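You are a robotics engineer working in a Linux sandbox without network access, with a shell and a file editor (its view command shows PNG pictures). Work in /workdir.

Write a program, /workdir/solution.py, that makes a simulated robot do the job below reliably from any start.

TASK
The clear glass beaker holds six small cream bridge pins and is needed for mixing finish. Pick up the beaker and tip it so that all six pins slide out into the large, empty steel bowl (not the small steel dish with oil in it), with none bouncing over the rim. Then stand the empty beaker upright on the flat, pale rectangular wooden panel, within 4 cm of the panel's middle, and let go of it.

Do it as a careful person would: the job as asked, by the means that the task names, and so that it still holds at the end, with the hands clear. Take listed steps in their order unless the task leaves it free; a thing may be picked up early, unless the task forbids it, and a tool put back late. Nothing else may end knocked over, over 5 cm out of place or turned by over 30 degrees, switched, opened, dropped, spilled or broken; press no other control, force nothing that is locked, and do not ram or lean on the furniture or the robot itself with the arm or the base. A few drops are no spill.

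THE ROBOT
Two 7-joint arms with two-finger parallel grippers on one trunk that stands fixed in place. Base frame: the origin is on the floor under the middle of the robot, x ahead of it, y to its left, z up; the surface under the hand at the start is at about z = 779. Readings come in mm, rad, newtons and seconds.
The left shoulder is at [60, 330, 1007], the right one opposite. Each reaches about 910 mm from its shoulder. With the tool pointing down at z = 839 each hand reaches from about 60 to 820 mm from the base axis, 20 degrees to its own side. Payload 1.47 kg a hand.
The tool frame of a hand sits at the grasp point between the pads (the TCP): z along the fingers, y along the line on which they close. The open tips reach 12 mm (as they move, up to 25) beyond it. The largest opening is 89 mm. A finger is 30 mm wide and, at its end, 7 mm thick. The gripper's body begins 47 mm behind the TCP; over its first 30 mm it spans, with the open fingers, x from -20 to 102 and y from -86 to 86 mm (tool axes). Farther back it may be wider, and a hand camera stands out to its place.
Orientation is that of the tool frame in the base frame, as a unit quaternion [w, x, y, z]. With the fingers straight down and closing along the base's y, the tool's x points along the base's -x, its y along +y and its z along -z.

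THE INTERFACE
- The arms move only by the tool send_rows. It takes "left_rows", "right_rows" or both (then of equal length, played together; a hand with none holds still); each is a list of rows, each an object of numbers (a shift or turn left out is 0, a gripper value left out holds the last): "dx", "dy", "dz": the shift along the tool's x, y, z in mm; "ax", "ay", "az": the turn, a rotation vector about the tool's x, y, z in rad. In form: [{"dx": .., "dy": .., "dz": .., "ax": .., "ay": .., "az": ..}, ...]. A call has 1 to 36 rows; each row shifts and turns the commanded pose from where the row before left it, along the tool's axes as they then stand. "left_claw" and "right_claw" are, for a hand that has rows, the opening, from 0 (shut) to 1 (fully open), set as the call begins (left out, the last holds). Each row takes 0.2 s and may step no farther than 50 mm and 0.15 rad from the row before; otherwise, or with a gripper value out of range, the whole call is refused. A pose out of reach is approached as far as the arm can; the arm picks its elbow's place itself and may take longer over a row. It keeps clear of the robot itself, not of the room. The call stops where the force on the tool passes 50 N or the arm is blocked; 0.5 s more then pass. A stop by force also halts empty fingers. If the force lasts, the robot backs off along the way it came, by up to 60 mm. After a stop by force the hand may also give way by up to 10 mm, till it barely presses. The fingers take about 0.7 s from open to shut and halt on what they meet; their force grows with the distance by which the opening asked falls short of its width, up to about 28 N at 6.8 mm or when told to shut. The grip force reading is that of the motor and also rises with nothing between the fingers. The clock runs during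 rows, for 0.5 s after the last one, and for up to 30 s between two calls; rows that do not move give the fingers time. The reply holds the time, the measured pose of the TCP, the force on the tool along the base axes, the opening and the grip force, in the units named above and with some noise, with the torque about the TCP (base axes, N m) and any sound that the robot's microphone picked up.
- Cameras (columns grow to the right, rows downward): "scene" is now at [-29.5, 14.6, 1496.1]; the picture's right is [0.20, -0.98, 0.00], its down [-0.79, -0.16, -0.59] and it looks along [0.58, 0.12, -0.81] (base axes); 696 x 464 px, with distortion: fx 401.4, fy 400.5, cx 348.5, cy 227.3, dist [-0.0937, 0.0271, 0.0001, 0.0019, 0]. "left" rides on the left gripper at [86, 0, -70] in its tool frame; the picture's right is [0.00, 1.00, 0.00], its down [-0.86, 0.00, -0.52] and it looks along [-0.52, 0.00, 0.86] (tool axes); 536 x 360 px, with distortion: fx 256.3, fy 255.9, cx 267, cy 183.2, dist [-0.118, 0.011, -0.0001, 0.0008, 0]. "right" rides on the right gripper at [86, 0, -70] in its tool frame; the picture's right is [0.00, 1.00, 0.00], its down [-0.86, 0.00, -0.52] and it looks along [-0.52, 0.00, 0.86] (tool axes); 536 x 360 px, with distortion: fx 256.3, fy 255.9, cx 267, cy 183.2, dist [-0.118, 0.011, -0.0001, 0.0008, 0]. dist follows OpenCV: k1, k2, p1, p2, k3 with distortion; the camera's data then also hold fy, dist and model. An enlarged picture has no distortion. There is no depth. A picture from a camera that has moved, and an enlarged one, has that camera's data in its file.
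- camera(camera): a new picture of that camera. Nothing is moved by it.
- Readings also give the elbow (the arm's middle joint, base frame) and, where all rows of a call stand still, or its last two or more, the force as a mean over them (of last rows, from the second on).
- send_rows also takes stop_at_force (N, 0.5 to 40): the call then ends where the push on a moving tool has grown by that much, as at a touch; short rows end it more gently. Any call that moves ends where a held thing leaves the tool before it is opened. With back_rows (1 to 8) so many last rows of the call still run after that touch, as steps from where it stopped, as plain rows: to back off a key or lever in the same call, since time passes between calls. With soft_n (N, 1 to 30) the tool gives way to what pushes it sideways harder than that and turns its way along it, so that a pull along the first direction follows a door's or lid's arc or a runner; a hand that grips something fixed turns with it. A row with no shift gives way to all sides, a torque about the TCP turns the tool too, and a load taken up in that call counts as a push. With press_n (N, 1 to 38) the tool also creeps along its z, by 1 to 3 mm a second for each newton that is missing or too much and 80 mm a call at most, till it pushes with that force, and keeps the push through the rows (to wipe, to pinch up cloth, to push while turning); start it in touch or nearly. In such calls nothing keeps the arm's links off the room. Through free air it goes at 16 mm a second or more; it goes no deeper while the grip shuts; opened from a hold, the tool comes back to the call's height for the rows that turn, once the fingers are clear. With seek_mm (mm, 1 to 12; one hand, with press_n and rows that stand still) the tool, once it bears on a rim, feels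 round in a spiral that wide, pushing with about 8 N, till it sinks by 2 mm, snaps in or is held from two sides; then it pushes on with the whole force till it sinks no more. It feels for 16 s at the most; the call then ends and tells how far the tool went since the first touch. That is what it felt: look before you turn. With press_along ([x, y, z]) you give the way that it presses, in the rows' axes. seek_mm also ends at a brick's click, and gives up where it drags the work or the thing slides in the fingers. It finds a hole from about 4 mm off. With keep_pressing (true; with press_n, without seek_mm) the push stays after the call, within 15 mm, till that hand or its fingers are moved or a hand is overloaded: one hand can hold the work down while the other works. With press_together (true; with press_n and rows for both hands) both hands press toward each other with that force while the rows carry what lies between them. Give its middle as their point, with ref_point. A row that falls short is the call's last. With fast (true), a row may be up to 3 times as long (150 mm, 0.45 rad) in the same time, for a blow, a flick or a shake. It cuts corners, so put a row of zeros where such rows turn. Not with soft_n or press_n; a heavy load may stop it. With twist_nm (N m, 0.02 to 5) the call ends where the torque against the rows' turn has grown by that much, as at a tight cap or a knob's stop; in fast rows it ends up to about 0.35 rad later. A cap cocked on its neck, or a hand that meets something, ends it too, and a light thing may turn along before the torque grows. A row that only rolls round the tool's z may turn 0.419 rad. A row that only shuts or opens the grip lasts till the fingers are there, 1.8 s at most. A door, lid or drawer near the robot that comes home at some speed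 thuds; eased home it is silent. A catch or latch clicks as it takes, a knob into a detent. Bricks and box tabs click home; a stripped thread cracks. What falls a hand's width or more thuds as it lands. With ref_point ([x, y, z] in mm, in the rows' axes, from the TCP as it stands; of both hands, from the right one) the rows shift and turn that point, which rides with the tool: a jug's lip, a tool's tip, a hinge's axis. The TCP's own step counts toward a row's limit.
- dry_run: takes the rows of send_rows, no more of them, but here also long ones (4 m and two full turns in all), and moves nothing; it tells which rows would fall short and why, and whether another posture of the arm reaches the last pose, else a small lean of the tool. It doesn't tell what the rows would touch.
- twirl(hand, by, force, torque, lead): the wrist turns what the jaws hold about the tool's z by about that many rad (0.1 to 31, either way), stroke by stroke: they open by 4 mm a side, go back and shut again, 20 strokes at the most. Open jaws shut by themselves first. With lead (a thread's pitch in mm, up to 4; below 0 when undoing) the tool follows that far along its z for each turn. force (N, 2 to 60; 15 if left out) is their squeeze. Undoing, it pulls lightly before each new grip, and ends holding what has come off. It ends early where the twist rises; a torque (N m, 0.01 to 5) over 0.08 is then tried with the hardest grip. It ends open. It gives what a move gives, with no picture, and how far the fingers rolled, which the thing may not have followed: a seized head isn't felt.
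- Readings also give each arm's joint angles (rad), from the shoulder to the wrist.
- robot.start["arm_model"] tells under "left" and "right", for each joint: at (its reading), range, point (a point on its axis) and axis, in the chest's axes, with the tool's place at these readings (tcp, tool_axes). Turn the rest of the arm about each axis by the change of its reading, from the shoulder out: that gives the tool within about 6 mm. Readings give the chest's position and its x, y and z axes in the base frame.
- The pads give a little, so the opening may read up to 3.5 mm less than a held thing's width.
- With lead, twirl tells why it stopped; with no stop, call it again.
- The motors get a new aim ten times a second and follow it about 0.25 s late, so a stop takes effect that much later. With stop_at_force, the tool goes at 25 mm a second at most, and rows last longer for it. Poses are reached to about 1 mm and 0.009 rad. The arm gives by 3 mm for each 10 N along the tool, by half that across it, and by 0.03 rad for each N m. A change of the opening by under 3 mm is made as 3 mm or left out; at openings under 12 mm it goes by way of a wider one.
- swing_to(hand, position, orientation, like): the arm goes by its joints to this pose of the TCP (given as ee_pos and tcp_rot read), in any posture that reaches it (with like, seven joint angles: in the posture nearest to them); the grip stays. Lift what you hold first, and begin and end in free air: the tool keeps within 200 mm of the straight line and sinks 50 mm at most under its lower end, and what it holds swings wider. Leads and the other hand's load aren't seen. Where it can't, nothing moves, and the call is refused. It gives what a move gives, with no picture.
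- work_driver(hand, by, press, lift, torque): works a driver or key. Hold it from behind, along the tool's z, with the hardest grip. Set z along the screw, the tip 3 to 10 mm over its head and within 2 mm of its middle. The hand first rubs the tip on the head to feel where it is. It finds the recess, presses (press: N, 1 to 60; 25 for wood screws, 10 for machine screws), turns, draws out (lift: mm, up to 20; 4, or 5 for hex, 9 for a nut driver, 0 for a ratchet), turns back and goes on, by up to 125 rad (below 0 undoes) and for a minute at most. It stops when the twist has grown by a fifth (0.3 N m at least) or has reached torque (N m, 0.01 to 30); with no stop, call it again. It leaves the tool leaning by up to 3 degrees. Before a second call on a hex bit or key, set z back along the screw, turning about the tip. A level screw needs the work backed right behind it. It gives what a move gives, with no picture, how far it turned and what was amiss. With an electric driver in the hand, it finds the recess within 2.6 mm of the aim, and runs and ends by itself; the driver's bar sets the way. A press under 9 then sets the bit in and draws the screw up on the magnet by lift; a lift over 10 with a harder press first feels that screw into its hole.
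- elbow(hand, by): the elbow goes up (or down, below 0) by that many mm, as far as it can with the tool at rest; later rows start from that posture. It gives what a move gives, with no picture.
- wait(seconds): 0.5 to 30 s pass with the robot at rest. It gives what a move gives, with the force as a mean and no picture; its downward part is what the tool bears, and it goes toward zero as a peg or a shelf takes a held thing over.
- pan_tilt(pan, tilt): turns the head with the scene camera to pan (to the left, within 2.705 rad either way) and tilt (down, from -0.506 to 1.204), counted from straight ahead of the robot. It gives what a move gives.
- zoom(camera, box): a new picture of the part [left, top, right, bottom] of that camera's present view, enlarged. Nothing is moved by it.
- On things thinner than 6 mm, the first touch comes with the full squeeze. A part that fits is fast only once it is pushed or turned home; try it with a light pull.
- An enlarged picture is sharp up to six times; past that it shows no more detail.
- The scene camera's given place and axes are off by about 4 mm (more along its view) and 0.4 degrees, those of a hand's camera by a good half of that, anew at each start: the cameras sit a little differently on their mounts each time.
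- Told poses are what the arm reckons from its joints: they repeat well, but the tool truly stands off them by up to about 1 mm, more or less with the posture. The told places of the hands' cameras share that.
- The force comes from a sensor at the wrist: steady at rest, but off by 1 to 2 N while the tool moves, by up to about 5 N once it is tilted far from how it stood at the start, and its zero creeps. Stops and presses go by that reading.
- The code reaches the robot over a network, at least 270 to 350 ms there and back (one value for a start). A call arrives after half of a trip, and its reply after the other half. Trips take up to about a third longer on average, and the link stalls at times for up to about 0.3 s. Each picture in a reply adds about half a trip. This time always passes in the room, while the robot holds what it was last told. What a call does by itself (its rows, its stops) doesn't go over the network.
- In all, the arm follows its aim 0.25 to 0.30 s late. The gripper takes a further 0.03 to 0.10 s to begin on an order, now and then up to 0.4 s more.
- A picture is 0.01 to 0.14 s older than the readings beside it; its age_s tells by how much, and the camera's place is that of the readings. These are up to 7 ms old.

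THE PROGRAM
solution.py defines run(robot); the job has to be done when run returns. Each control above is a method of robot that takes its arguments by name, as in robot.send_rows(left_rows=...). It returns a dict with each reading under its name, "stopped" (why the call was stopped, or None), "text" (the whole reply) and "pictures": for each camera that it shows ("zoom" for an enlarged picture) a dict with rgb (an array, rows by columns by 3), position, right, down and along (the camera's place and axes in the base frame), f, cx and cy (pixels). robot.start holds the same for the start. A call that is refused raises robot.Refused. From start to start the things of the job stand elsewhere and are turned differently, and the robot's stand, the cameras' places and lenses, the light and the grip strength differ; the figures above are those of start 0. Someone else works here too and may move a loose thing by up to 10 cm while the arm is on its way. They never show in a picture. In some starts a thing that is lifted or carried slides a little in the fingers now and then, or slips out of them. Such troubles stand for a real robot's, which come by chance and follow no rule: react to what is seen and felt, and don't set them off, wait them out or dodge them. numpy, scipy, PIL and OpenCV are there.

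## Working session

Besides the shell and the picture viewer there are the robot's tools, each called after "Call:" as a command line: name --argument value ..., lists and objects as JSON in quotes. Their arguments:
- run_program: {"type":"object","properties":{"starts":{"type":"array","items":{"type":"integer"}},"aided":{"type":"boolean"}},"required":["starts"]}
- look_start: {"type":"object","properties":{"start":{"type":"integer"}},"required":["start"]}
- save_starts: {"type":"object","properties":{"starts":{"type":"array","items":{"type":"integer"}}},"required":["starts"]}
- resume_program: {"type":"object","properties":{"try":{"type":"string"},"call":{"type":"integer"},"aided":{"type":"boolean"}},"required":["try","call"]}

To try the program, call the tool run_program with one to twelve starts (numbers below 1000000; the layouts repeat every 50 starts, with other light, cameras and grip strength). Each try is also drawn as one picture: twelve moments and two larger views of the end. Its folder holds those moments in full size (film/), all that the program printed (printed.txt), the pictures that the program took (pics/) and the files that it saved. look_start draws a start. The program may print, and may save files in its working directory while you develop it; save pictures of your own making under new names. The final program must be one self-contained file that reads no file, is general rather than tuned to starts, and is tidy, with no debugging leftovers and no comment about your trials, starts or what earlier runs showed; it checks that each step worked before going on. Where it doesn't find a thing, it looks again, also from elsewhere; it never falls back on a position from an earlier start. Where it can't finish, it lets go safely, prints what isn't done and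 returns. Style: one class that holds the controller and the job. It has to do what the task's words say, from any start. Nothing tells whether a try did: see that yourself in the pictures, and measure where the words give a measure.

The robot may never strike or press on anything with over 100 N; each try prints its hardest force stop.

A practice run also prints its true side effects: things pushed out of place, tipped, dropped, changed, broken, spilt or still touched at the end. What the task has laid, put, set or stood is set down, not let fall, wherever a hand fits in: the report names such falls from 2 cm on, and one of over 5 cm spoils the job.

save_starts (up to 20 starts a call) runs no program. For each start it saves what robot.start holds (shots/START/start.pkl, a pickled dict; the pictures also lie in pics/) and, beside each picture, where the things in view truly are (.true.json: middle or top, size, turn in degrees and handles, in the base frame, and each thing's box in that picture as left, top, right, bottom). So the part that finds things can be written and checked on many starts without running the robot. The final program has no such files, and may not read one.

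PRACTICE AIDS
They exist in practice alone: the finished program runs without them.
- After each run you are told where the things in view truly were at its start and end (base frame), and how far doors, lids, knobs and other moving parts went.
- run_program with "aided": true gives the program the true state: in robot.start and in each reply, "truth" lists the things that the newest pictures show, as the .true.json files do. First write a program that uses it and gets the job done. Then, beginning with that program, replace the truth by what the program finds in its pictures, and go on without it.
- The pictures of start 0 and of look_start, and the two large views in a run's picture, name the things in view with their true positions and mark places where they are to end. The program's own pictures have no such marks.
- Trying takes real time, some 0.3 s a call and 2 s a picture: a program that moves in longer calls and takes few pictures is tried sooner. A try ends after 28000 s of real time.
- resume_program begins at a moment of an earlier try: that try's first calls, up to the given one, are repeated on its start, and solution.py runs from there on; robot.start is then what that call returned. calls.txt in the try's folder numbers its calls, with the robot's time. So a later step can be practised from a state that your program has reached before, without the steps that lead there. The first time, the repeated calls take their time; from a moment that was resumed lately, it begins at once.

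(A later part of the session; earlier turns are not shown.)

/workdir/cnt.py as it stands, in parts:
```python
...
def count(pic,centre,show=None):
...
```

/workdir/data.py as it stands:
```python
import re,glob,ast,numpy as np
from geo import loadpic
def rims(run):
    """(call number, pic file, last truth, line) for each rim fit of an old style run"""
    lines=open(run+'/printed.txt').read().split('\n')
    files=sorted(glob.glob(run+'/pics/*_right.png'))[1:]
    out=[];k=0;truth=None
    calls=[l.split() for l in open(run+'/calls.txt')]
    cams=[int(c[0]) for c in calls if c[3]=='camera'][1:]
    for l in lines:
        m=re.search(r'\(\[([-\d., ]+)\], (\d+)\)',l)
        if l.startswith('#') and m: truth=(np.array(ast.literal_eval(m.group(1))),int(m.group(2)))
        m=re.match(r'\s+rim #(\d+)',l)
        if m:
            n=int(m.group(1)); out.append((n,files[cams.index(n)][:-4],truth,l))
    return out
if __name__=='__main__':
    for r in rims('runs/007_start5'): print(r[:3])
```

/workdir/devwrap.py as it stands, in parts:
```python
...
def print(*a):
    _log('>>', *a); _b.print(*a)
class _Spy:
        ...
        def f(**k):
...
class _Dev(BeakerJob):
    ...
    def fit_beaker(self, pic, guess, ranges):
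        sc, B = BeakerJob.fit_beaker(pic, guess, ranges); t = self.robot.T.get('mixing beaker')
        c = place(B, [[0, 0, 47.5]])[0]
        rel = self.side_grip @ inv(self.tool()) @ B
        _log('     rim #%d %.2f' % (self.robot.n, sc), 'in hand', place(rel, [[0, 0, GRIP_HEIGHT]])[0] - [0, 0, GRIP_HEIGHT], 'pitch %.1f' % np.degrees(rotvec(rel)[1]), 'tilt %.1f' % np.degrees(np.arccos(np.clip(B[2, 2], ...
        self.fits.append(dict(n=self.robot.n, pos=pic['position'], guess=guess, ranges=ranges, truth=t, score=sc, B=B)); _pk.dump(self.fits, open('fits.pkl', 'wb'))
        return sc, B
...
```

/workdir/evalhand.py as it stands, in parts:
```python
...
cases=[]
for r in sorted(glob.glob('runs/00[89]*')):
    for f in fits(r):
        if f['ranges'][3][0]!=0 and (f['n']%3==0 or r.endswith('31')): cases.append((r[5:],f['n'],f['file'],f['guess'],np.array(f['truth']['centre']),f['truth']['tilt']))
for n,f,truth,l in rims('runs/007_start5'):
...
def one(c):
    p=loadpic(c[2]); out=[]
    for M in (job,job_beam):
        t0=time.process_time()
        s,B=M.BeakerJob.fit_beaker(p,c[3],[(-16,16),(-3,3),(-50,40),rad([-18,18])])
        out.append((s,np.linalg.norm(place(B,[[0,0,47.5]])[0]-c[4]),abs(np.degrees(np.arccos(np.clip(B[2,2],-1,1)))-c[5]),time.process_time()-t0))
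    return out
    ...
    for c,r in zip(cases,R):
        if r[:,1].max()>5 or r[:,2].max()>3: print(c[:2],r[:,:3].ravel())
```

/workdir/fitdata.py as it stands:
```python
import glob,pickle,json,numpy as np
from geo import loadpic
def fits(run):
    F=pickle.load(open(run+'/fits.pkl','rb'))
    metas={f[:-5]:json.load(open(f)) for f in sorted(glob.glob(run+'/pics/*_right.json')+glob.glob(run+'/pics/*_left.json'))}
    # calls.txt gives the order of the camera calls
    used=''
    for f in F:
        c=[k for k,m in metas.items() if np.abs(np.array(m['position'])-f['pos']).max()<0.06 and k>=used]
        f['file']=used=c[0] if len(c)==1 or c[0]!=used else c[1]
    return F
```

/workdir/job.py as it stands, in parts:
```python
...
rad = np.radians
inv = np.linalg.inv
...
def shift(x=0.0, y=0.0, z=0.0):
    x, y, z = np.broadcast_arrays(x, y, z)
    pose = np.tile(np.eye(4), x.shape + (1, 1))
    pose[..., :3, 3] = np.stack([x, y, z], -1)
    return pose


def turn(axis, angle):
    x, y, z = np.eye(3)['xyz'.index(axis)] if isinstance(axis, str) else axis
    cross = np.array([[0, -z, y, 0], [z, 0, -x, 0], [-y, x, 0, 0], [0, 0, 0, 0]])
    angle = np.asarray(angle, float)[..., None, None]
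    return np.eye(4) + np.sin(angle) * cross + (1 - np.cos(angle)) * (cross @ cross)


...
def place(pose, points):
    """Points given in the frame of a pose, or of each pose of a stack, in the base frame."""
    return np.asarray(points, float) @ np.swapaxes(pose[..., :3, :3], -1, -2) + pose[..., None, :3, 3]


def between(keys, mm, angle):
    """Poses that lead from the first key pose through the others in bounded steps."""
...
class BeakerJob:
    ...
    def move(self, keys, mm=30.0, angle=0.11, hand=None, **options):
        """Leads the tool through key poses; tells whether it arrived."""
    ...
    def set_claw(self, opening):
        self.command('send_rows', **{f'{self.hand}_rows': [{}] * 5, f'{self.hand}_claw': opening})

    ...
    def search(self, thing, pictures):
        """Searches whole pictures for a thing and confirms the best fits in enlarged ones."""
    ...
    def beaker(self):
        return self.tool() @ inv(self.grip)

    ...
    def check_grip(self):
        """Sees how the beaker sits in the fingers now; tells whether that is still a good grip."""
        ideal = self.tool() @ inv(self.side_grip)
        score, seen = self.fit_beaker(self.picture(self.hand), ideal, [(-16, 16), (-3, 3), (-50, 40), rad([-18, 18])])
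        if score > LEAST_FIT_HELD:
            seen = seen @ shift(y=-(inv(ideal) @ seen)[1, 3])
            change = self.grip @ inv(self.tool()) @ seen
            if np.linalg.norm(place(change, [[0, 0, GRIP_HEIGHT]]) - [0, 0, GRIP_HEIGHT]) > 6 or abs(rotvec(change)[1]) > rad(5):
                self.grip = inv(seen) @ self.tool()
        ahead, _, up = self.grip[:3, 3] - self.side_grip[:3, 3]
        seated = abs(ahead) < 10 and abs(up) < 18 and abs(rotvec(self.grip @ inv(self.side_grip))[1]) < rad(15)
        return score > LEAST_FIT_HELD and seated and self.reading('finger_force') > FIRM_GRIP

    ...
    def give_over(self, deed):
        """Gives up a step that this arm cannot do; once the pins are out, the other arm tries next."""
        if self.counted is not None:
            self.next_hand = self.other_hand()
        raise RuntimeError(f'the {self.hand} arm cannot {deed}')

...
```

Call:
run_program --starts '[24,25,26,28,29,30,32,33,34,36,38,39]' --aided true

```text
start 24: the program ran to its end; ended at 102 s after 54 calls; force stops 0; side effects: none; picture: runs/010_start24/film.png
truly, at the start (base frame, mm): mixing beaker middle [545.0, 22.0, 827.0], turned -90.0 degrees; steel parts dish middle [724.0, -280.0, 800.0], turned 38.0 degrees; spruce panel middle [491.0, 365.0, 785.0], turned 102.0 degrees
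truly, at the end (base frame, mm): mixing beaker middle [479.0, 371.0, 839.0], turned -97.0 degrees; steel parts dish middle [724.0, -280.0, 800.0], turned 38.0 degrees; spruce panel middle [491.0, 365.0, 785.0], turned 102.0 degrees; spare rosewood fretboard middle [685.0, 110.0, 783.0], turned -90.0 degrees; polishing cloth middle [803.0, 428.0, 782.0], its own corners [[710.0, 525.0, 784.0], [704.0, 340.0, 782.0], [890.0, 334.0, 783.0], [896.0, 518.0, 782.0]], 100% lying open
truly, parts that move: bench scale tare button slides from 0 (shut) to 2 (open) mm: -0 at the start, -0 to -0 on the way, -0 at the end; vice jaw slides from 0 (shut) to 80 (open) mm: -0 at the start, -0 to -0 on the way, -0 at the end; vice screw bar turns from 0 (shut) to 200 (open) degrees: -0 at the start, -0 to -0 on the way, -0 at the end; second right small parts cabinet drawer slides from 0 (shut) to 125 (open) mm: 0 at the start, 0 to 0 on the way, 0 at the end; top right small parts cabinet drawer slides from 0 (shut) to 125 (open) mm: 0 at the start, 0 to 0 on the way, 0 at the end; second third small parts cabinet drawer slides from 0 (shut) to 125 (open) mm: 0 at the start, 0 to 0 on the way, 0 at the end; top third small parts cabinet drawer slides from 0 (shut) to 125 (open) mm: 0 at the start, 0 to 0 on the way, 0 at the end; bottom right small parts cabinet drawer slides from 0 (shut) to 125 (open) mm: 0 at the start, 0 to 0 on the way, 0 at the end
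Done: the pins lie in the bowl and the beaker stands on the panel.

start 25: the program ran to its end; ended at 142 s after 79 calls; force stops 0; side effects: none; picture: runs/010_start25/film.png
truly, at the start (base frame, mm): mixing beaker middle [495.0, -28.0, 827.0], turned -90.0 degrees; steel parts dish middle [706.0, -335.0, 800.0], turned 50.0 degrees; spruce panel middle [427.0, 341.0, 785.0], turned -161.0 degrees
truly, at the end (base frame, mm): mixing beaker middle [426.0, 338.0, 839.0], turned -94.0 degrees; steel parts dish middle [706.0, -335.0, 800.0], turned 50.0 degrees; spruce panel middle [427.0, 341.0, 785.0], turned -161.0 degrees; spare rosewood fretboard middle [635.0, 60.0, 783.0], turned -90.0 degrees; polishing cloth middle [753.0, 378.0, 782.0], its own corners [[660.0, 475.0, 784.0], [654.0, 290.0, 782.0], [840.0, 284.0, 783.0], [845.0, 468.0, 782.0]], 100% lying open; black jack wire middle [651.0, 559.0, 802.0]; output jack middle [670.0, 550.0, 801.0], turned -80.0 degrees; white jack wire middle [689.0, 541.0, 802.0]; jack soldering jig middle [670.0, 550.0, 789.0], turned -80.0 degrees
truly, parts that move: bench scale tare button slides from 0 (shut) to 2 (open) mm: -0 at the start, -0 to -0 on the way, -0 at the end; bottom left small parts cabinet drawer slides from 0 (shut) to 125 (open) mm: 0 at the start, 0 to 0 on the way, 0 at the end; third left small parts cabinet drawer slides from 0 (shut) to 125 (open) mm: 0 at the start, 0 to 0 on the way, 0 at the end; vice jaw slides from 0 (shut) to 80 (open) mm: -0 at the start, -0 to -0 on the way, -0 at the end; vice screw bar turns from 0 (shut) to 200 (open) degrees: -0 at the start, -0 to -0 on the way, -0 at the end; second right small parts cabinet drawer slides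 from 0 (shut) to 125 (open) mm: 0 at the start, 0 to 0 on the way, 0 at the end; top right small parts cabinet drawer slides from 0 (shut) to 125 (open) mm: 0 at the start, 0 to 0 on the way, 0 at the end; third right small parts cabinet drawer slides from 0 (shut) to 125 (open) mm: 0 at the start, 0 to 0 on the way, 0 at the end
   !! slid #22 [ -0.8   0.  -31. ] -0 deg
Setback: the beaker has slid in the fingers.
   !! slid #54 [ 1.5  0.  -1.6] -5 deg
Done: the pins lie in the bowl and the beaker stands on the panel.

start 26: the program ran to its end; ended at 153 s after 83 calls; force stops 0; side effects: none; picture: runs/010_start26/film.png
truly, at the start (base frame, mm): mixing beaker middle [445.0, 22.0, 827.0], turned -90.0 degrees; steel parts dish middle [603.0, -251.0, 800.0], turned -109.0 degrees; spruce panel middle [441.0, 281.0, 785.0], turned -124.0 degrees; spare rosewood fretboard middle [585.0, 110.0, 783.0], turned -90.0 degrees
truly, at the end (base frame, mm): mixing beaker middle [444.0, 285.0, 839.0], turned -97.0 degrees; steel parts dish middle [603.0, -251.0, 800.0], turned -109.0 degrees; spruce panel middle [441.0, 281.0, 785.0], turned -124.0 degrees; spare rosewood fretboard middle [585.0, 110.0, 783.0], turned -90.0 degrees; bone saddle blank middle [623.0, -10.0, 781.0], turned -90.0 degrees; bone saddle blank middle [636.0, -13.0, 781.0], turned -90.0 degrees; bone saddle blank middle [650.0, -16.0, 781.0], turned -90.0 degrees; oil dish middle [715.0, 0.0, 791.0], turned -90.0 degrees; polishing cloth middle [703.0, 428.0, 782.0], its own corners [[610.0, 525.0, 784.0], [604.0, 340.0, 782.0], [790.0, 334.0, 783.0], [796.0, 518.0, 782.0]], 100% lying open; bench scale tare button middle [794.0, 80.0, 798.0], slid to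 -0.0 (shut 0.0, open 2.0); felt waxing pad middle [810.0, 290.0, 805.0], turned -90.0 degrees; felt oiling pad middle [790.0, 10.0, 805.0], turned -90.0 degrees
truly, parts that move: bench scale tare button slides from 0 (shut) to 2 (open) mm: -0 at the start, -0 to -0 on the way, -0 at the end; vice jaw slides from 0 (shut) to 80 (open) mm: -0 at the start, -0 to -0 on the way, -0 at the end; vice screw bar turns from 0 (shut) to 200 (open) degrees: -0 at the start, -0 to -0 on the way, -0 at the end; second right small parts cabinet drawer slides from 0 (shut) to 125 (open) mm: 0 at the start, 0 to 0 on the way, 0 at the end; third right small parts cabinet drawer slides from 0 (shut) to 125 (open) mm: 0 at the start, 0 to 0 on the way, 0 at the end; top third small parts cabinet drawer slides from 0 (shut) to 125 (open) mm: 0 at the start, 0 to 0 on the way, 0 at the end; bottom right small parts cabinet drawer slides from 0 (shut) to 125 (open) mm: 0 at the start, 0 to 0 on the way, 0 at the end; top right small parts cabinet drawer slides from 0 (shut) to 125 (open) mm: 0 at the start, 0 to 0 on the way, 0 at the end
   !! slid #24 [ -2.9  -0.  -54.7] -17 deg
Setback: the beaker has slid in the fingers.
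   !! slid #27 [ -8.1  -0.  -55.1] -23 deg
Done: the pins lie in the bowl and the beaker stands on the panel.

start 28: the program ran to its end; ended at 97 s after 52 calls; force stops 0; side effects: none; picture: runs/010_start28/film.png
truly, at the start (base frame, mm): mixing beaker middle [495.0, 22.0, 827.0], turned -90.0 degrees; steel parts dish middle [683.0, -234.0, 800.0], turned 52.0 degrees; spruce panel middle [482.0, 370.0, 785.0], turned -138.0 degrees
truly, at the end (base frame, mm): mixing beaker middle [479.0, 375.0, 839.0], turned -106.0 degrees; steel parts dish middle [683.0, -234.0, 800.0], turned 52.0 degrees; spruce panel middle [482.0, 370.0, 785.0], turned -138.0 degrees; spare rosewood fretboard middle [635.0, 110.0, 783.0], turned -90.0 degrees; polishing cloth middle [753.0, 428.0, 782.0], its own corners [[660.0, 525.0, 784.0], [654.0, 340.0, 782.0], [840.0, 334.0, 783.0], [846.0, 518.0, 782.0]], 100% lying open; black jack wire middle [651.0, 609.0, 802.0]; output jack middle [670.0, 600.0, 801.0], turned -80.0 degrees; white jack wire middle [689.0, 591.0, 802.0]; bone saddle blank middle [673.0, -10.0, 781.0], turned -90.0 degrees; jack soldering jig middle [670.0, 600.0, 789.0], turned -80.0 degrees; bone saddle blank middle [686.0, -13.0, 781.0], turned -90.0 degrees; felt waxing pad middle [860.0, 290.0, 805.0], turned -90.0 degrees; bone saddle blank middle [700.0, -16.0, 781.0], turned -90.0 degrees
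truly, parts that move: bench scale tare button slides from 0 (shut) to 2 (open) mm: -0 at the start, -0 to -0 on the way, -0 at the end; vice jaw slides from 0 (shut) to 80 (open) mm: -0 at the start, -0 to -0 on the way, -0 at the end; vice screw bar turns from 0 (shut) to 200 (open) degrees: -0 at the start, -0 to -0 on the way, -0 at the end; second right small parts cabinet drawer slides from 0 (shut) to 125 (open) mm: 0 at the start, 0 to 0 on the way, 0 at the end; top right small parts cabinet drawer slides from 0 (shut) to 125 (open) mm: 0 at the start, 0 to 0 on the way, 0 at the end; third right small parts cabinet drawer slides from 0 (shut) to 125 (open) mm: 0 at the start, 0 to 0 on the way, 0 at the end; spare tuning machine key turns from 0 (shut) to 360 (open) degrees: 0 at the start, 0 to 0 on the way, 0 at the end; spare tuning machine key turns from 0 (shut) to 360 (open) degrees: -0 at the start, -0 to -0 on the way, -0 at the end
   !! slid #38 [-2.8 -0.  -7.6] -6 deg
Done: the pins lie in the bowl and the beaker stands on the panel.

start 29: the program ran to its end; ended at 98 s after 53 calls; force stops 0; side effects: none; picture: runs/010_start29/film.png
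truly, at the start (base frame, mm): mixing beaker middle [545.0, 72.0, 827.0], turned -90.0 degrees; steel parts dish middle [769.0, -234.0, 800.0], turned -109.0 degrees; spruce panel middle [511.0, 236.0, 785.0], turned -103.0 degrees
truly, at the end (base frame, mm): mixing beaker middle [509.0, 236.0, 839.0], turned -90.0 degrees; steel parts dish middle [769.0, -234.0, 800.0], turned -109.0 degrees; spruce panel middle [511.0, 236.0, 785.0], turned -103.0 degrees; spare rosewood fretboard middle [685.0, 160.0, 783.0], turned -90.0 degrees; bone saddle blank middle [723.0, 40.0, 781.0], turned -90.0 degrees; bone saddle blank middle [737.0, 37.0, 781.0], turned -90.0 degrees; bone saddle blank middle [750.0, 34.0, 781.0], turned -90.0 degrees; oil dish middle [815.0, 50.0, 791.0], turned -90.0 degrees
truly, parts that move: bench scale tare button slides from 0 (shut) to 2 (open) mm: -0 at the start, -0 to -0 on the way, -0 at the end; vice jaw slides from 0 (shut) to 80 (open) mm: -0 at the start, -0 to -0 on the way, -0 at the end; vice screw bar turns from 0 (shut) to 200 (open) degrees: -0 at the start, -0 to -0 on the way, -0 at the end; second right small parts cabinet drawer slides from 0 (shut) to 125 (open) mm: 0 at the start, 0 to 0 on the way, 0 at the end; top right small parts cabinet drawer slides from 0 (shut) to 125 (open) mm: 0 at the start, 0 to 0 on the way, 0 at the end; third right small parts cabinet drawer slides from 0 (shut) to 125 (open) mm: 0 at the start, 0 to 0 on the way, 0 at the end
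Done: the pins lie in the bowl and the beaker stands on the panel.

start 30: the program ran to its end; ended at 102 s after 53 calls; force stops 0; side effects: none; picture: runs/010_start30/film.png
truly, at the start (base frame, mm): mixing beaker middle [545.0, -28.0, 827.0], turned -90.0 degrees; steel parts dish middle [669.0, -305.0, 800.0], turned -165.0 degrees; spruce panel middle [504.0, 251.0, 785.0], turned 10.0 degrees
truly, at the end (base frame, mm): mixing beaker middle [509.0, 257.0, 839.0], turned -89.0 degrees; steel parts dish middle [669.0, -305.0, 800.0], turned -165.0 degrees; spruce panel middle [504.0, 251.0, 785.0], turned 10.0 degrees; spare rosewood fretboard middle [685.0, 60.0, 783.0], turned -90.0 degrees; bone saddle blank middle [723.0, -60.0, 781.0], turned -90.0 degrees; bone saddle blank middle [736.0, -63.0, 781.0], turned -90.0 degrees; bone saddle blank middle [750.0, -66.0, 781.0], turned -90.0 degrees; polishing cloth middle [803.0, 378.0, 782.0], its own corners [[710.0, 475.0, 784.0], [704.0, 290.0, 782.0], [890.0, 284.0, 783.0], [895.0, 468.0, 782.0]], 100% lying open; oil dish middle [815.0, -50.0, 791.0], turned -90.0 degrees
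truly, parts that move: bench scale tare button slides from 0 (shut) to 2 (open) mm: -0 at the start, -0 to -0 on the way, -0 at the end; vice jaw slides from 0 (shut) to 80 (open) mm: -0 at the start, -0 to -0 on the way, -0 at the end; vice screw bar turns from 0 (shut) to 200 (open) degrees: -0 at the start, -0 to -0 on the way, -0 at the end; second third small parts cabinet drawer slides from 0 (shut) to 125 (open) mm: 0 at the start, 0 to 0 on the way, 0 at the end; top third small parts cabinet drawer slides from 0 (shut) to 125 (open) mm: 0 at the start, 0 to 0 on the way, 0 at the end; third third small parts cabinet drawer slides from 0 (shut) to 125 (open) mm: 0 at the start, 0 to 0 on the way, 0 at the end; second right small parts cabinet drawer slides from 0 (shut) to 125 (open) mm: 0 at the start, 0 to 0 on the way, 0 at the end; third right small parts cabinet drawer slides from 0 (shut) to 125 (open) mm: 0 at the start, 0 to 0 on the way, 0 at the end
Done: the pins lie in the bowl and the beaker stands on the panel.

start 32: the program ran to its end; ended at 101 s after 54 calls; force stops 0; side effects: none; picture: runs/010_start32/film.png
truly, at the start (base frame, mm): mixing beaker middle [495.0, 72.0, 827.0], turned -90.0 degrees; steel parts dish middle [731.0, -216.0, 800.0], turned -180.0 degrees; spruce panel middle [434.0, 380.0, 785.0], turned -164.0 degrees
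truly, at the end (base frame, mm): mixing beaker middle [444.0, 394.0, 839.0], turned -102.0 degrees; steel parts dish middle [731.0, -216.0, 800.0], turned -180.0 degrees; spruce panel middle [434.0, 380.0, 785.0], turned -164.0 degrees; spare rosewood fretboard middle [635.0, 160.0, 783.0], turned -90.0 degrees; polishing cloth middle [753.0, 478.0, 782.0], its own corners [[660.0, 575.0, 784.0], [654.0, 390.0, 782.0], [840.0, 384.0, 783.0], [846.0, 568.0, 782.0]], 100% lying open; bone saddle blank middle [673.0, 40.0, 781.0], turned -90.0 degrees; bone saddle blank middle [687.0, 37.0, 781.0], turned -90.0 degrees; bone saddle blank middle [700.0, 34.0, 781.0], turned -90.0 degrees
truly, parts that move: bench scale tare button slides from 0 (shut) to 2 (open) mm: -0 at the start, -0 to -0 on the way, -0 at the end; vice jaw slides from 0 (shut) to 80 (open) mm: -0 at the start, -0 to -0 on the way, -0 at the end; vice screw bar turns from 0 (shut) to 200 (open) degrees: -0 at the start, -0 to -0 on the way, -0 at the end; second third small parts cabinet drawer slides from 0 (shut) to 125 (open) mm: 0 at the start, 0 to 0 on the way, 0 at the end; top third small parts cabinet drawer slides from 0 (shut) to 125 (open) mm: 0 at the start, 0 to 0 on the way, 0 at the end; second second small parts cabinet drawer slides from 0 (shut) to 125 (open) mm: 0 at the start, 0 to 0 on the way, 0 at the end; top second small parts cabinet drawer slides from 0 (shut) to 125 (open) mm: 0 at the start, 0 to 0 on the way, 0 at the end; third second small parts cabinet drawer slides from 0 (shut) to 125 (open) mm: 0 at the start, 0 to 0 on the way, 0 at the end
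Done: the pins lie in the bowl and the beaker stands on the panel.

start 33: the program ran to its end; ended at 98 s after 52 calls; force stops 0; side effects: none; picture: runs/010_start33/film.png
truly, at the start (base frame, mm): mixing beaker middle [545.0, 72.0, 827.0], turned -90.0 degrees; steel parts dish middle [713.0, -211.0, 800.0], turned -38.0 degrees; spruce panel middle [526.0, 348.0, 785.0], turned -10.0 degrees; spare rosewood fretboard middle [685.0, 160.0, 783.0], turned -90.0 degrees
truly, at the end (base frame, mm): mixing beaker middle [521.0, 342.0, 839.0], turned -109.0 degrees; steel parts dish middle [713.0, -211.0, 800.0], turned -38.0 degrees; spruce panel middle [526.0, 348.0, 785.0], turned -10.0 degrees; spare rosewood fretboard middle [685.0, 160.0, 783.0], turned -90.0 degrees; bone saddle blank middle [723.0, 40.0, 781.0], turned -90.0 degrees; bone saddle blank middle [737.0, 37.0, 781.0], turned -90.0 degrees; bone saddle blank middle [750.0, 34.0, 781.0], turned -90.0 degrees; polishing cloth middle [803.0, 478.0, 782.0], its own corners [[710.0, 575.0, 784.0], [704.0, 390.0, 782.0], [890.0, 384.0, 783.0], [896.0, 568.0, 782.0]], 100% lying open; oil dish middle [815.0, 50.0, 791.0], turned -90.0 degrees
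truly, parts that move: bench scale tare button slides from 0 (shut) to 2 (open) mm: -0 at the start, -0 to -0 on the way, -0 at the end; vice jaw slides from 0 (shut) to 80 (open) mm: -0 at the start, -0 to -0 on the way, -0 at the end; vice screw bar turns from 0 (shut) to 200 (open) degrees: -0 at the start, -0 to -0 on the way, -0 at the end; second right small parts cabinet drawer slides from 0 (shut) to 125 (open) mm: 0 at the start, 0 to 0 on the way, 0 at the end; top right small parts cabinet drawer slides from 0 (shut) to 125 (open) mm: 0 at the start, 0 to 0 on the way, 0 at the end; spare tuning machine key turns from 0 (shut) to 360 (open) degrees: 0 at the start, 0 to 0 on the way, 0 at the end
   !! slid #38 [ -1.1   0.  -11.2] -9 deg
Done: the pins lie in the bowl and the beaker stands on the panel.

start 34: the program ran to its end; ended at 101 s after 56 calls; force stops 0; side effects: none; picture: runs/010_start34/film.png
truly, at the start (base frame, mm): mixing beaker middle [445.0, 72.0, 827.0], turned -90.0 degrees; steel parts dish middle [599.0, -211.0, 800.0], turned -90.0 degrees; bridge pin middle [450.0, 77.0, 786.0], turned -87.0 degrees; bridge pin middle [437.0, 84.0, 786.0], turned -72.0 degrees; spruce panel middle [437.0, 397.0, 785.0], turned -117.0 degrees; bone saddle blank middle [623.0, 40.0, 781.0], turned -90.0 degrees; bone saddle blank middle [637.0, 37.0, 781.0], turned -90.0 degrees; spare rosewood fretboard middle [585.0, 160.0, 783.0], turned -90.0 degrees; bone saddle blank middle [650.0, 34.0, 781.0], turned -90.0 degrees; cover screw bag middle [878.0, -71.0, 1022.0], turned -90.0 degrees
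truly, at the end (base frame, mm): mixing beaker middle [438.0, 394.0, 839.0], turned -114.0 degrees; steel parts dish middle [599.0, -211.0, 800.0], turned -90.0 degrees; spruce panel middle [437.0, 397.0, 785.0], turned -116.0 degrees; spare rosewood fretboard middle [585.0, 160.0, 783.0], turned -90.0 degrees; polishing cloth middle [703.0, 478.0, 782.0], its own corners [[610.0, 575.0, 784.0], [604.0, 391.0, 782.0], [790.0, 384.0, 783.0], [795.0, 568.0, 782.0]], 100% lying open; bone saddle blank middle [623.0, 40.0, 781.0], turned -90.0 degrees; bone saddle blank middle [637.0, 37.0, 781.0], turned -90.0 degrees; bone saddle blank middle [650.0, 34.0, 781.0], turned -90.0 degrees; felt waxing pad middle [810.0, 340.0, 805.0], turned -90.0 degrees; black jack wire middle [601.0, 659.0, 802.0]; output jack middle [620.0, 650.0, 801.0], turned -80.0 degrees; white jack wire middle [639.0, 641.0, 802.0]
truly, parts that move: bench scale tare button slides from 0 (shut) to 2 (open) mm: -0 at the start, -0 to -0 on the way, -0 at the end; vice jaw slides from 0 (shut) to 80 (open) mm: -0 at the start, -0 to -0 on the way, -0 at the end; vice screw bar turns from 0 (shut) to 200 (open) degrees: -0 at the start, -0 to -0 on the way, -0 at the end; second right small parts cabinet drawer slides from 0 (shut) to 125 (open) mm: 0 at the start, 0 to 0 on the way, 0 at the end; top right small parts cabinet drawer slides from 0 (shut) to 125 (open) mm: 0 at the start, 0 to 0 on the way, 0 at the end; third right small parts cabinet drawer slides from 0 (shut) to 125 (open) mm: 0 at the start, 0 to 0 on the way, 0 at the end; spare tuning machine key turns from 0 (shut) to 360 (open) degrees: 0 at the start, 0 to 0 on the way, 0 at the end; spare tuning machine key turns from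 0 (shut) to 360 (open) degrees: -0 at the start, -0 to -0 on the way, -0 at the end
Done: the pins lie in the bowl and the beaker stands on the panel.

start 36: the program ran to its end; ended at 149 s after 80 calls; force stops 0; side effects: none; picture: runs/010_start36/film.png
truly, at the start (base frame, mm): mixing beaker middle [401.0, -370.0, 827.0], turned -135.0 degrees; steel parts dish middle [427.0, -764.0, 800.0], turned -53.0 degrees; bridge pin middle [409.0, -370.0, 786.0], turned -132.0 degrees; bridge pin middle [404.0, -355.0, 786.0], turned -117.0 degrees; spruce panel middle [616.0, -112.0, 785.0], turned 108.0 degrees; saddle screw bag middle [675.0, -708.0, 1024.0], turned -135.0 degrees; cover screw bag middle [606.0, -777.0, 1022.0], turned -135.0 degrees; bone saddle blank middle [504.0, -518.0, 781.0], turned -135.0 degrees; bone saddle blank middle [512.0, -530.0, 781.0], turned -135.0 degrees; top left small parts cabinet drawer middle [697.0, -731.0, 1027.0], slid to 0.0 (shut 0.0, open 125.0); bone saddle blank middle [519.0, -542.0, 781.0], turned -135.0 degrees; top second small parts cabinet drawer middle [628.0, -800.0, 1027.0], slid to 0.0 (shut 0.0, open 125.0); rod nut bag middle [537.0, -845.0, 1021.0], turned -135.0 degrees; pot nut bag middle [674.0, -708.0, 950.0], turned -135.0 degrees; spare rosewood fretboard middle [562.0, -406.0, 783.0], turned -135.0 degrees; lock washer bag middle [605.0, -776.0, 952.0], turned -135.0 degrees
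truly, at the end (base frame, mm): mixing beaker middle [622.0, -113.0, 839.0], turned -121.0 degrees; steel parts dish middle [427.0, -764.0, 800.0], turned -53.0 degrees; spruce panel middle [616.0, -112.0, 785.0], turned 108.0 degrees; spare rosewood fretboard middle [562.0, -406.0, 783.0], turned -135.0 degrees; polishing cloth middle [870.0, -265.0, 782.0], its own corners [[873.0, -131.0, 784.0], [739.0, -257.0, 782.0], [865.0, -393.0, 783.0], [1000.0, -267.0, 782.0]], 100% lying open; felt waxing pad middle [849.0, -438.0, 805.0], turned -135.0 degrees; output jack middle [933.0, -85.0, 801.0], turned -125.0 degrees; black jack wire middle [926.0, -65.0, 802.0]; white jack wire middle [941.0, -104.0, 802.0]; bone saddle blank middle [504.0, -518.0, 781.0], turned -135.0 degrees; jack soldering jig middle [933.0, -85.0, 789.0], turned -125.0 degrees; bone saddle blank middle [512.0, -530.0, 781.0], turned -135.0 degrees; bone saddle blank middle [519.0, -542.0, 781.0], turned -135.0 degrees; bench scale tare button middle [689.0, -575.0, 798.0], slid to -0.0 (shut 0.0, open 2.0); oil dish middle [576.0, -576.0, 791.0], turned -135.0 degrees
truly, parts that move: top left small parts cabinet drawer slides from 0 (shut) to 125 (open) mm: 0 at the start, 0 to 0 on the way, 0 at the end; top second small parts cabinet drawer slides from 0 (shut) to 125 (open) mm: 0 at the start, 0 to 0 on the way, 0 at the end; bench scale tare button slides from 0 (shut) to 2 (open) mm: -0 at the start, -0 to -0 on the way, -0 at the end; bottom left small parts cabinet drawer slides from 0 (shut) to 125 (open) mm: 0 at the start, 0 to 0 on the way, 0 at the end; top right small parts cabinet drawer slides from 0 (shut) to 125 (open) mm: 0 at the start, 0 to 0 on the way, 0 at the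 end; vice jaw slides from 0 (shut) to 80 (open) mm: -0 at the start, -0 to -0 on the way, -0 at the end; second third small parts cabinet drawer slides from 0 (shut) to 125 (open) mm: 0 at the start, 0 to 0 on the way, 0 at the end; top third small parts cabinet drawer slides from 0 (shut) to 125 (open) mm: 0 at the start, 0 to 0 on the way, 0 at the end
   !! slid #23 [ -0.5  -0.  -20.8] -1 deg
Setback: the beaker has slid in the fingers.
Done: the pins lie in the bowl and the beaker stands on the panel.

start 38: the program ran to its end; ended at 212 s after 117 calls; force stops 0; side effects: none; picture: runs/010_start38/film.png
truly, at the start (base frame, mm): mixing beaker middle [395.0, -78.0, 827.0], turned -90.0 degrees; steel parts dish middle [691.0, -300.0, 800.0], turned -177.0 degrees; bridge pin middle [407.0, -93.0, 786.0], turned -90.0 degrees; bridge pin middle [395.0, -97.0, 792.0], turned -90.0 degrees; spruce panel middle [308.0, 181.0, 785.0], turned -64.0 degrees; spare rosewood fretboard middle [535.0, 10.0, 783.0], turned -90.0 degrees; bone saddle blank middle [573.0, -110.0, 781.0], turned -90.0 degrees; bone saddle blank middle [586.0, -113.0, 781.0], turned -90.0 degrees; bone saddle blank middle [600.0, -116.0, 781.0], turned -90.0 degrees
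truly, at the end (base frame, mm): mixing beaker middle [303.0, 183.0, 839.0], turned -90.0 degrees; steel parts dish middle [691.0, -300.0, 800.0], turned -177.0 degrees; bridge pin middle [698.0, -264.0, 796.0], turned -128.0 degrees; bridge pin middle [654.0, -264.0, 796.0], turned -113.0 degrees; spruce panel middle [308.0, 181.0, 785.0], turned -64.0 degrees; spare rosewood fretboard middle [535.0, 10.0, 783.0], turned -90.0 degrees; bone saddle blank middle [573.0, -110.0, 781.0], turned -90.0 degrees; bone saddle blank middle [586.0, -113.0, 781.0], turned -90.0 degrees; bone saddle blank middle [600.0, -116.0, 781.0], turned -90.0 degrees; polishing cloth middle [653.0, 328.0, 782.0], its own corners [[560.0, 425.0, 784.0], [554.0, 240.0, 782.0], [740.0, 234.0, 783.0], [745.0, 418.0, 782.0]], 100% lying open; oil dish middle [665.0, -100.0, 791.0], turned -90.0 degrees
truly, parts that move: bench scale tare button slides from 0 (shut) to 2 (open) mm: -0 at the start, -0 to -0 on the way, -0 at the end; second right small parts cabinet drawer slides from 0 (shut) to 125 (open) mm: 0 at the start, 0 to 0 on the way, 0 at the end; top right small parts cabinet drawer slides from 0 (shut) to 125 (open) mm: 0 at the start, 0 to 0 on the way, 0 at the end; second third small parts cabinet drawer slides from 0 (shut) to 125 (open) mm: 0 at the start, 0 to 0 on the way, 0 at the end; third right small parts cabinet drawer slides from 0 (shut) to 125 (open) mm: 0 at the start, 0 to 0 on the way, 0 at the end; third third small parts cabinet drawer slides from 0 (shut) to 125 (open) mm: 0 at the start, 0 to 0 on the way, 0 at the end
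   !! slid #24 [  3.6   0.  -38.7] -14 deg
Setback: the beaker has slid in the fingers.
   !! slid #56 [ -4.3   0.  -38.1] -12 deg
Setback: the beaker has slid in the fingers.
   !! slid #59 [ -7.7   0.  -48.2] -18 deg
   !! slid #96 [1.5 0.  6.4] -2 deg
   !! slid #102 [-2.5  0.   0.9] -5 deg
   !! slid #109 [-2.5  0.  -6. ] -7 deg
Done: the pins lie in the bowl and the beaker stands on the panel.

start 39: the program ran to its end; ended at 103 s after 54 calls; force stops 0; side effects: none; picture: runs/010_start39/film.png
truly, at the start (base frame, mm): mixing beaker middle [495.0, 72.0, 827.0], turned -90.0 degrees; steel parts dish middle [677.0, -257.0, 801.0], turned 171.0 degrees; spruce panel middle [459.0, 435.0, 785.0], turned 141.0 degrees
truly, at the end (base frame, mm): mixing beaker middle [462.0, 432.0, 839.0], turned -120.0 degrees; steel parts dish middle [677.0, -257.0, 801.0], turned 171.0 degrees; spruce panel middle [459.0, 435.0, 785.0], turned 141.0 degrees; spare rosewood fretboard middle [635.0, 160.0, 783.0], turned -90.0 degrees; polishing cloth middle [753.0, 478.0, 782.0], its own corners [[660.0, 575.0, 784.0], [654.0, 391.0, 782.0], [840.0, 384.0, 783.0], [845.0, 568.0, 782.0]], 100% lying open; black jack wire middle [651.0, 659.0, 802.0]; output jack middle [670.0, 650.0, 801.0], turned -80.0 degrees; white jack wire middle [689.0, 641.0, 802.0]; jack soldering jig middle [670.0, 650.0, 789.0], turned -80.0 degrees
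truly, parts that move: bench scale tare button slides from 0 (shut) to 2 (open) mm: -0 at the start, -0 to -0 on the way, -0 at the end; vice jaw slides from 0 (shut) to 80 (open) mm: -0 at the start, -0 to -0 on the way, -0 at the end; vice screw bar turns from 0 (shut) to 200 (open) degrees: -0 at the start, -0 to -0 on the way, -0 at the end; third right small parts cabinet drawer slides from 0 (shut) to 125 (open) mm: 0 at the start, 0 to 0 on the way, 0 at the end; second third small parts cabinet drawer slides from 0 (shut) to 125 (open) mm: 0 at the start, 0 to 0 on the way, 0 at the end; top third small parts cabinet drawer slides from 0 (shut) to 125 (open) mm: 0 at the start, 0 to 0 on the way, 0 at the end; bottom right small parts cabinet drawer slides from 0 (shut) to 125 (open) mm: 0 at the start, 0 to 0 on the way, 0 at the end; second right small parts cabinet drawer slides from 0 (shut) to 125 (open) mm: 0 at the start, 0 to 0 on the way, 0 at the end
Done: the pins lie in the bowl and the beaker stands on the panel.
```

```bash
cd /workdir && cat > brief.py <<'E'
import sys,re
lo,hi=int(sys.argv[2]),int(sys.argv[3]); on=lo==0
for l in open('runs/%s/log.txt'%sys.argv[1]):
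    m=re.search(r'#(\d+)',l)
    if m: on=lo<=int(m.group(1))<=hi
    if on:
        l=re.sub(r'\] \[[-\d., ]+\] F','] F',l.rstrip()); l=l.replace('array','').replace('send_rows','rows'); l=re.sub(r'  +',' ',l).replace('.0,',',').replace('.0]',']')
        print(l[:150])
E
head -1 runs/010_start26/log.txt; python3 brief.py 010_start26 20 36; echo; python3 brief.py 010_start38 21 32; echo;  python3 brief.py 010_start38 53 66; echo; python3 brief.py 010_start38 92 112
```

```text
cwd /workdir/runs/010_start26 {'scene': -0.02, 'right': -0.02, 'left': 0.04}
#20 31s rows r n5 [445, 16, 832] F [-0.4, 0, 0.8] op 68.4 28.0 ([444, 22, 827], 0)
#21 34s rows r n8 [445, 16, 877] F [-0.4, 0.3, -0.1] op 68.4 28.2 ([444, 22, 872], 0)
 rim #22 0.74 in hand [ 1.3 1.2 -1. ] pitch -0.4 tilt 0.5 err (([-0.9, -1.4, -1.5]), 0)
 strain min 0.03 of 24 [1.47, 1.13, -1.38, 1.94, 0.33, 0.89, -1.53]
#23 40s rows r n18 [599, -368, 989] F [-0.3, -0.3, -1.1] op 68.4 27.2 ([604, -405, 938], 38)
 rim #24 0.41 in hand [ 13.2 0.7 -51.9] pitch -17.3 tilt 38.4 err (([-1.2, 1.3, 2.8]), 38)
>> !! slid #24 [ -2.9 -0. -54.7] -17 deg
>> Setback: the beaker has slid in the fingers.
 rim #25 0.42 in hand [ 11.4 -0.8 -52.6] pitch -18.4 tilt 37.3 err (([-0. , -0.4, 4. ]), 38)
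#26 49s rows r n18 [445, 18, 933] F [-0.7, 0.2, -0.6] op 68.4 28.1 ([444, 23, 868], 5)
 rim #27 0.43 in hand [ 14. -2.3 -52.2] pitch -23.3 tilt 6.0 err (([ 2.9, -2.2, 4.1]), 5)
>> !! slid #27 [ -8.1 -0. -55.1] -23 deg
#28 52s rows r n4 [443, 24, 902] F [-0.5, 0.3, -0.7] op 68.4 28.0 ([444, 22, 838], 1)
 rim #29 0.38 in hand [ 12.3 -3. -52.5] pitch -20.6 tilt 2.4 err (([ 4.5, -4.2, 5.1]), 1)
#30 57s rows r n23 [444, 23, 892] F [-1, 0.3, 0.6] op 68.4 27.5 ([444, 22, 827], 1) STOP stopped in row 10 (right hand): the force on the tool changed
 rim #31 0.42 in hand [ 11.7 -3.3 -52.6] pitch -19.5 tilt 3.6 err (([ 3.9, -4.4, 4.6]), 1)
#32 60s rows r n5 [444, 23, 892] F [-0.7, 0.3, 0.3] op 88.7 0.1 ([443, 21, 827], 0)
#33 62s rows r n7 [456, -38, 936] F [-0.7, 0.2, 0] op 88.7 0.1 ([443, 21, 827], 0)
#34 64s rows r n3 [456, -37, 1022] F [-0.9, 0.3, 0.2] op 88.7 0.1 ([443, 21, 827], 0)
#35 65s rows l n1 [310, 460, 1227] F [0.4, -0.1, -0.2] op 88.7 0.1 ([443, 21, 827], 0)
 match #36 beaker reach 130 0.83 [452. 19.5] err [ 9. -1.5]

#21 36s rows r n8 [396, -84, 876] F [-0.9, -0.5, -0.6] op 69.8 25.6 ([394, -78, 871], 0)
 rim #22 0.65 in hand [ 0.5 0. -1.7] pitch -1.5 tilt 1.1 err (([-1.3, -1.7, -2.8]), 0)
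 strain min 0.00 of 24 [0.37, 0.57, -0.13, 1.66, -0.9, 1.11, -0.85]
#23 42s rows r n19 [668, -418, 987] F [-0.1, 0.3, -1] op 70.6 25.9 ([672, -438, 953], 43)
 rim #24 0.61 in hand [ 12.5 -0.5 -35.8] pitch -13.5 tilt 41.8 err (([-0.3, -4.2, -3.5]), 43)
>> !! slid #24 [ 3.6 0. -38.7] -14 deg
>> Setback: the beaker has slid in the fingers.
 rim #25 0.62 in hand [ 12.5 -0.5 -35.8] pitch -13.9 tilt 41.5 err (([-0.3, -4.2, -3.5]), 43)
#26 49s rows r n19 [398, -86, 914] F [-0.4, -0.1, -0.3] op 70.6 25.5 ([395, -78, 874], 1)
 rim #27 0.74 in hand [ 12.8 -0. -35.2] pitch -13.9 tilt 0.4 err (([-0.4, -0.8, -5.2]), 1)
#28 52s rows r n4 [398, -86, 886] F [-0.7, -0.4, -0.6] op 69.5 25.2 ([395, -78, 846], 1)
 rim #29 0.70 in hand [ 11.8 0. -36.2] pitch -14.6 tilt 1.1 err (([-0.2, -0.6, -4.9]), 1)
#30 58s rows r n22 [399, -87, 866] F [-0.6, 0, 1.1] op 69.5 25.8 ([396, -79, 827], 0) STOP stopped in row 15 (right hand): the force on the tool chang
 rim #31 0.69 in hand [ 12.2 0. -35.8] pitch -14.6 tilt 1.2 err (([-0.6, -1.1, -5.1]), 0)
#32 61s rows r n5 [399, -87, 866] F [-0.7, -0.1, 0.9] op 88.9 0.1 ([396, -79, 827], 0)

#53 93s rows r n8 [399, -83, 877] F [-0.8, -0.5, -0.5] op 69.8 25.4 ([396, -78, 872], 0)
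 rim #54 0.61 in hand [ 1.1 -0.2 -4. ] pitch -1.5 tilt 1.3 err (([-0.3, -0.9, -3.5]), 0)
 strain min 0.01 of 24 [0.17, 0.59, 0.12, 1.62, -1.02, 1.19, -0.82]
#55 100s rows r n19 [678, -414, 986] F [0.2, 0.4, -1] op 68.4 22.1 ([682, -440, 958], 45)
 rim #56 0.52 in hand [ 3.6 -0.5 -37.3] pitch -12.0 tilt 43.5 err (([-1.1, -4.1, -3.9]), 45)
>> !! slid #56 [ -4.3 0. -38.1] -12 deg
>> Setback: the beaker has slid in the fingers.
 rim #57 0.52 in hand [ 3.8 -0.5 -37. ] pitch -12.0 tilt 43.5 err (([-1.1, -3.8, -3.9]), 44)
#58 107s rows r n19 [396, -80, 915] F [-0.5, -1, 0.1] op 68.4 22.1 ([396, -78, 869], 4)
 rim #59 0.55 in hand [ 7.1 0.7 -47.1] pitch -17.6 tilt 5.6 err (([-1.1, -0.9, -7.6]), 4)
>> !! slid #59 [ -7.7 0. -48.2] -18 deg
#60 109s rows r n3 [394, -77, 895] F [-0.1, -0.3, 0.1] op 68.4 22.1 ([397, -78, 849], 1)
 rim #61 0.52 in hand [ 7.6 0.2 -46.9] pitch -17.6 tilt 0.0 err (([-1.5, -1.5, -7.3]), 1)
#62 114s rows r n23 [394, -77, 879] F [-0.7, -0.1, 1.2] op 68.4 22.2 ([397, -79, 827], 1) STOP stopped in row 14 (right hand): the force on the tool c
 rim #63 0.54 in hand [ 7.3 -0.5 -50.5] pitch -19.5 tilt 1.9 err (([-0.4, -0.8, -5. ]), 1)
#64 118s rows r n5 [394, -77, 879] F [-0.6, 0, 1] op 88.9 0.0 ([396, -78, 827], 0)
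#65 120s rows r n7 [434, -130, 916] F [-0.2, -0.3, 0.4] op 88.9 0.0 ([396, -78, 827], 0)
#66 122s rows r n4 [434, -129, 1022] F [-0.4, -0.3, 0.4] op 88.9 0.1 ([396, -78, 827], 0)

 match #92 bowl reach 130 0.66 [ 690.5 -303.9] err [-0.5 -3.9]
#93 166s rows r n12 [674, -359, 895] F [0.1, -0.1, -1.5] op 67.7 26.0 ([677, -365, 891], 98)
 rim #94 0.55 in hand [ 1.3 -0.7 -1.7] pitch -0.4 tilt 98.1 err (([-0.9, -2.7, 0.2]), 98)
#95 173s rows r n23 [674, -334, 890] F [-0.1, -0.9, -1.9] op 67.7 25.2 ([676, -334, 885], 124)
 rim #96 0.77 in hand [ 1.3 -0.8 6.5] pitch -1.9 tilt 123.3 err (([-0.4, -1.8, 0.2]), 124)
>> !! slid #96 [1.5 0. 6.4] -2 deg
#97 180s rows r n25 [674, -425, 985] F [-0.1, 0.2, -0.7] op 67.7 25.5 ([677, -421, 983], 55)
 rim #98 0.68 in hand [ 0.4 -0.2 6.3] pitch -1.1 tilt 55.6 err (([-1.3, -2.4, -1. ]), 55)
 match #99 bowl reach 130 0.73 [ 689.7 -302.5] err [-1.3 -2.5]
 count 6 [[698, -264, 796], [657, -285, 796], [657, -312, 796], [654, -264, 796], [675, -265, 796], [662, -298, 796]]
#101 188s rows r n19 [398, -83, 870] F [-0.4, -0.6, -0.2] op 67.7 25.2 ([397, -79, 867], 3)
 rim #102 0.70 in hand [-2.6 0.8 1. ] pitch -5.3 tilt 3.3 err (([-0.8, -2.9, -1.6]), 3)
>> !! slid #102 [-2.5 0. 0.9] -5 deg
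 match #103 panel reach 130 1.00 [302.4 181.9] err [-5.6 0.9]
 strain min 0.00 of 12 [-0.22, 0.74, 0.98, 1.87, 0.75, 1.14, -2.12]
#104 193s rows r n12 [303, 181, 876] F [-0.5, -0.7, 0] op 67.7 25.5 ([303, 183, 870], 1)
 rim #105 0.57 in hand [-2.2 0.3 -4.8] pitch -7.1 tilt 2.2 err (([-0.4, -0.9, -5.2]), 1)
 match #106 panel reach 130 0.76 [309.4 181.9] err [1.4 0.9]
 match #107 panel reach 130 0.78 [301.2 180.8] err [-6.8 -0.2]
#108 197s rows r n3 [304, 181, 858] F [-0.7, -0.7, 0] op 67.7 25.8 ([304, 183, 852], 1)
 rim #109 0.55 in hand [-1.8 -0.8 -5.8] pitch -7.1 tilt 1.4 err (([ 0.1, -0.5, -5.9]), 1)
>> !! slid #109 [-2.5 0. -6. ] -7 deg
#110 201s rows r n18 [303, 181, 845] F [-0.5, -0.7, 1.2] op 67.7 25.8 ([303, 183, 839], 0) STOP stopped in row 12 (right hand): the force on the tool 
 rim #111 0.59 in hand [-3.2 -0.8 -3.3] pitch -5.6 tilt 0.6 err (([-0. , -1.1, -2.9]), 0)
#112 205s rows r n5 [303, 181, 845] F [-0.6, -0.6, 0.8] op 88.9 0.1 ([303, 183, 839], 0)
```

```bash
cd /workdir && python3 - <<'E'
s=open('job.py').read()
assert s.count("[(-16, 16), (-3, 3), (-50, 40), rad([-18, 18])]")==1
s=s.replace("[(-16, 16), (-3, 3), (-50, 40), rad([-18, 18])]","[(-14, 18), (-3, 3), (-56, 40), rad([-24, 18])]")
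open('job.py','w').write(s)
s=open('evalhand.py').read()
s=s.replace("runs/00[89]*","runs/0[01][089]*").replace("(f['n']%3==0 or r.endswith('31'))","(f['n']%7==0 or (inv(f['guess'])@f['B'])[2,3]<-15)").replace("for M in (job,job_beam):","for rg in ([(-16,16),(-3,3),(-50,40),rad([-18,18])],[(-14, 18), (-3, 3), (-56, 40), rad([-24, 18])]):").replace("M.BeakerJob.fit_beaker(p,c[3],[(-16,16),(-3,3),(-50,40),rad([-18,18])])","job.BeakerJob.fit_beaker(p,c[3],rg)").replace("r[:,1].max()>5","r[:,1].max()>7")
open('evalhand.py','w').write(s)
E
time OMP_NUM_THREADS=1 python3 evalhand.py
cat > faults.py <<'E'

# ---- fault injection (development only) ----
import os as _os
_FAULT = int(_os.getcwd().split('start')[-1]) // 100 if 'start' in _os.getcwd() else 0
class _Faulty(_Dev):
    done = set()
    def once(self, *ids):
        if _FAULT in ids and _FAULT not in self.done:
            self.done.add(_FAULT); print('   ## fault', _FAULT, 'at #%d' % self.robot.n); return True
    def off(self, u, v):
        return place(turn('z', self.front), [[u, v, 0]])[0, :2]
    def pick_up(self):
        if self.once(1): self.places['beaker'] = self.places['beaker'] + self.off(30, 90)
        if self.once(2): self.places['beaker'] = self.places['beaker'] + self.off(-50, -80)
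        _Dev.pick_up(self)
    def see_standing(self, guess, span, rise):
        r = _Dev.see_standing(self, guess, span, rise)
        if span == 16 and self.once(3): r = shift(*self.off(-60, 20)) @ r; self.places['beaker'] = r[:2, 3]
        return r
    def pour(self):
        if self.once(4): self.places['bowl'] = self.places['bowl'] + self.off(-60, 80)
        if self.once(5): self.places['bowl'] = self.places['bowl'] + self.off(-20, -95)
        _Dev.pour(self)
    def plan_stand(self):
        if self.once(6): self.places['panel'] = self.places['panel'] + self.off(0, -100)
        if self.once(7): self.give_over('reach the panel')
        return _Dev.plan_stand(self)
    def put_down(self, goal):
        if self.once(8): goal = shift(*self.off(0, -150)) @ goal; self.carry([goal @ shift(z=33)])
        _Dev.put_down(self, goal)
    def carry(self, beakers, firmly=False, **o):
        if options_mm(o) == 6 and self.once(9):
            self.set_claw(0.9); self.move([self.rest @ shift(z=70) @ self.grip]); self.set_claw(0.0); beakers = [self.rest @ shift(z=75)]
        if self.counted is not None and self.way is None and np.linalg.norm(beakers[-1][:2, 3] - self.rest[:2, 3]) > 50 and self.once(10):
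            mid = between([self.beaker(), beakers[-1]], 10, 1); _Dev.carry(self, [mid[6]]); self.set_claw(0.95); beakers = [shift(z=30) @ mid[6]]; self.move([beakers[0] @ self.grip]); self.set_claw(0.0)
        _Dev.carry(self, beakers, firmly, **o)
    def survey(self):
        if self.once(11): self.places = {}
        _Dev.survey(self)
    def come_back(self):
        if _FAULT == 12 and self.counted is not None:
            if self.once(12): _Dev.come_back(self); self.carry([self.rest @ shift(0, 40, 45)])
            raise RuntimeError('injected')
        _Dev.come_back(self)
def options_mm(o): return o.get('mm')
def run(robot):
    spy = _Spy(robot); j = spy.job = _Faulty(spy); j.fits = []; _Faulty.done = set()
    j.run()
E
cat job.py devwrap.py faults.py > solution.py; python3 -c "import solution"; rm -f log.txt
```

```text
64 [[0.64 3.61 0.66 0.88]
 [0.65 3.4  0.64 1.  ]] [[0.79 8.   2.64 1.04]
 [0.79 7.75 2.35 1.19]] [0.38 0.48]
('010_start26', 29) [0.38 8.   1.37 0.51 2.62 0.83]
('010_start26', 31) [0.42 7.49 2.64 0.54 2.78 0.46]
('010_start38', 59) [0.55 7.75 1.62 0.55 7.75 1.62]
('010_start38', 61) [0.52 7.6  0.97 0.52 7.6  0.97]
real	1m2.963s
user	1m46.219s
sys	0m14.894s
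```

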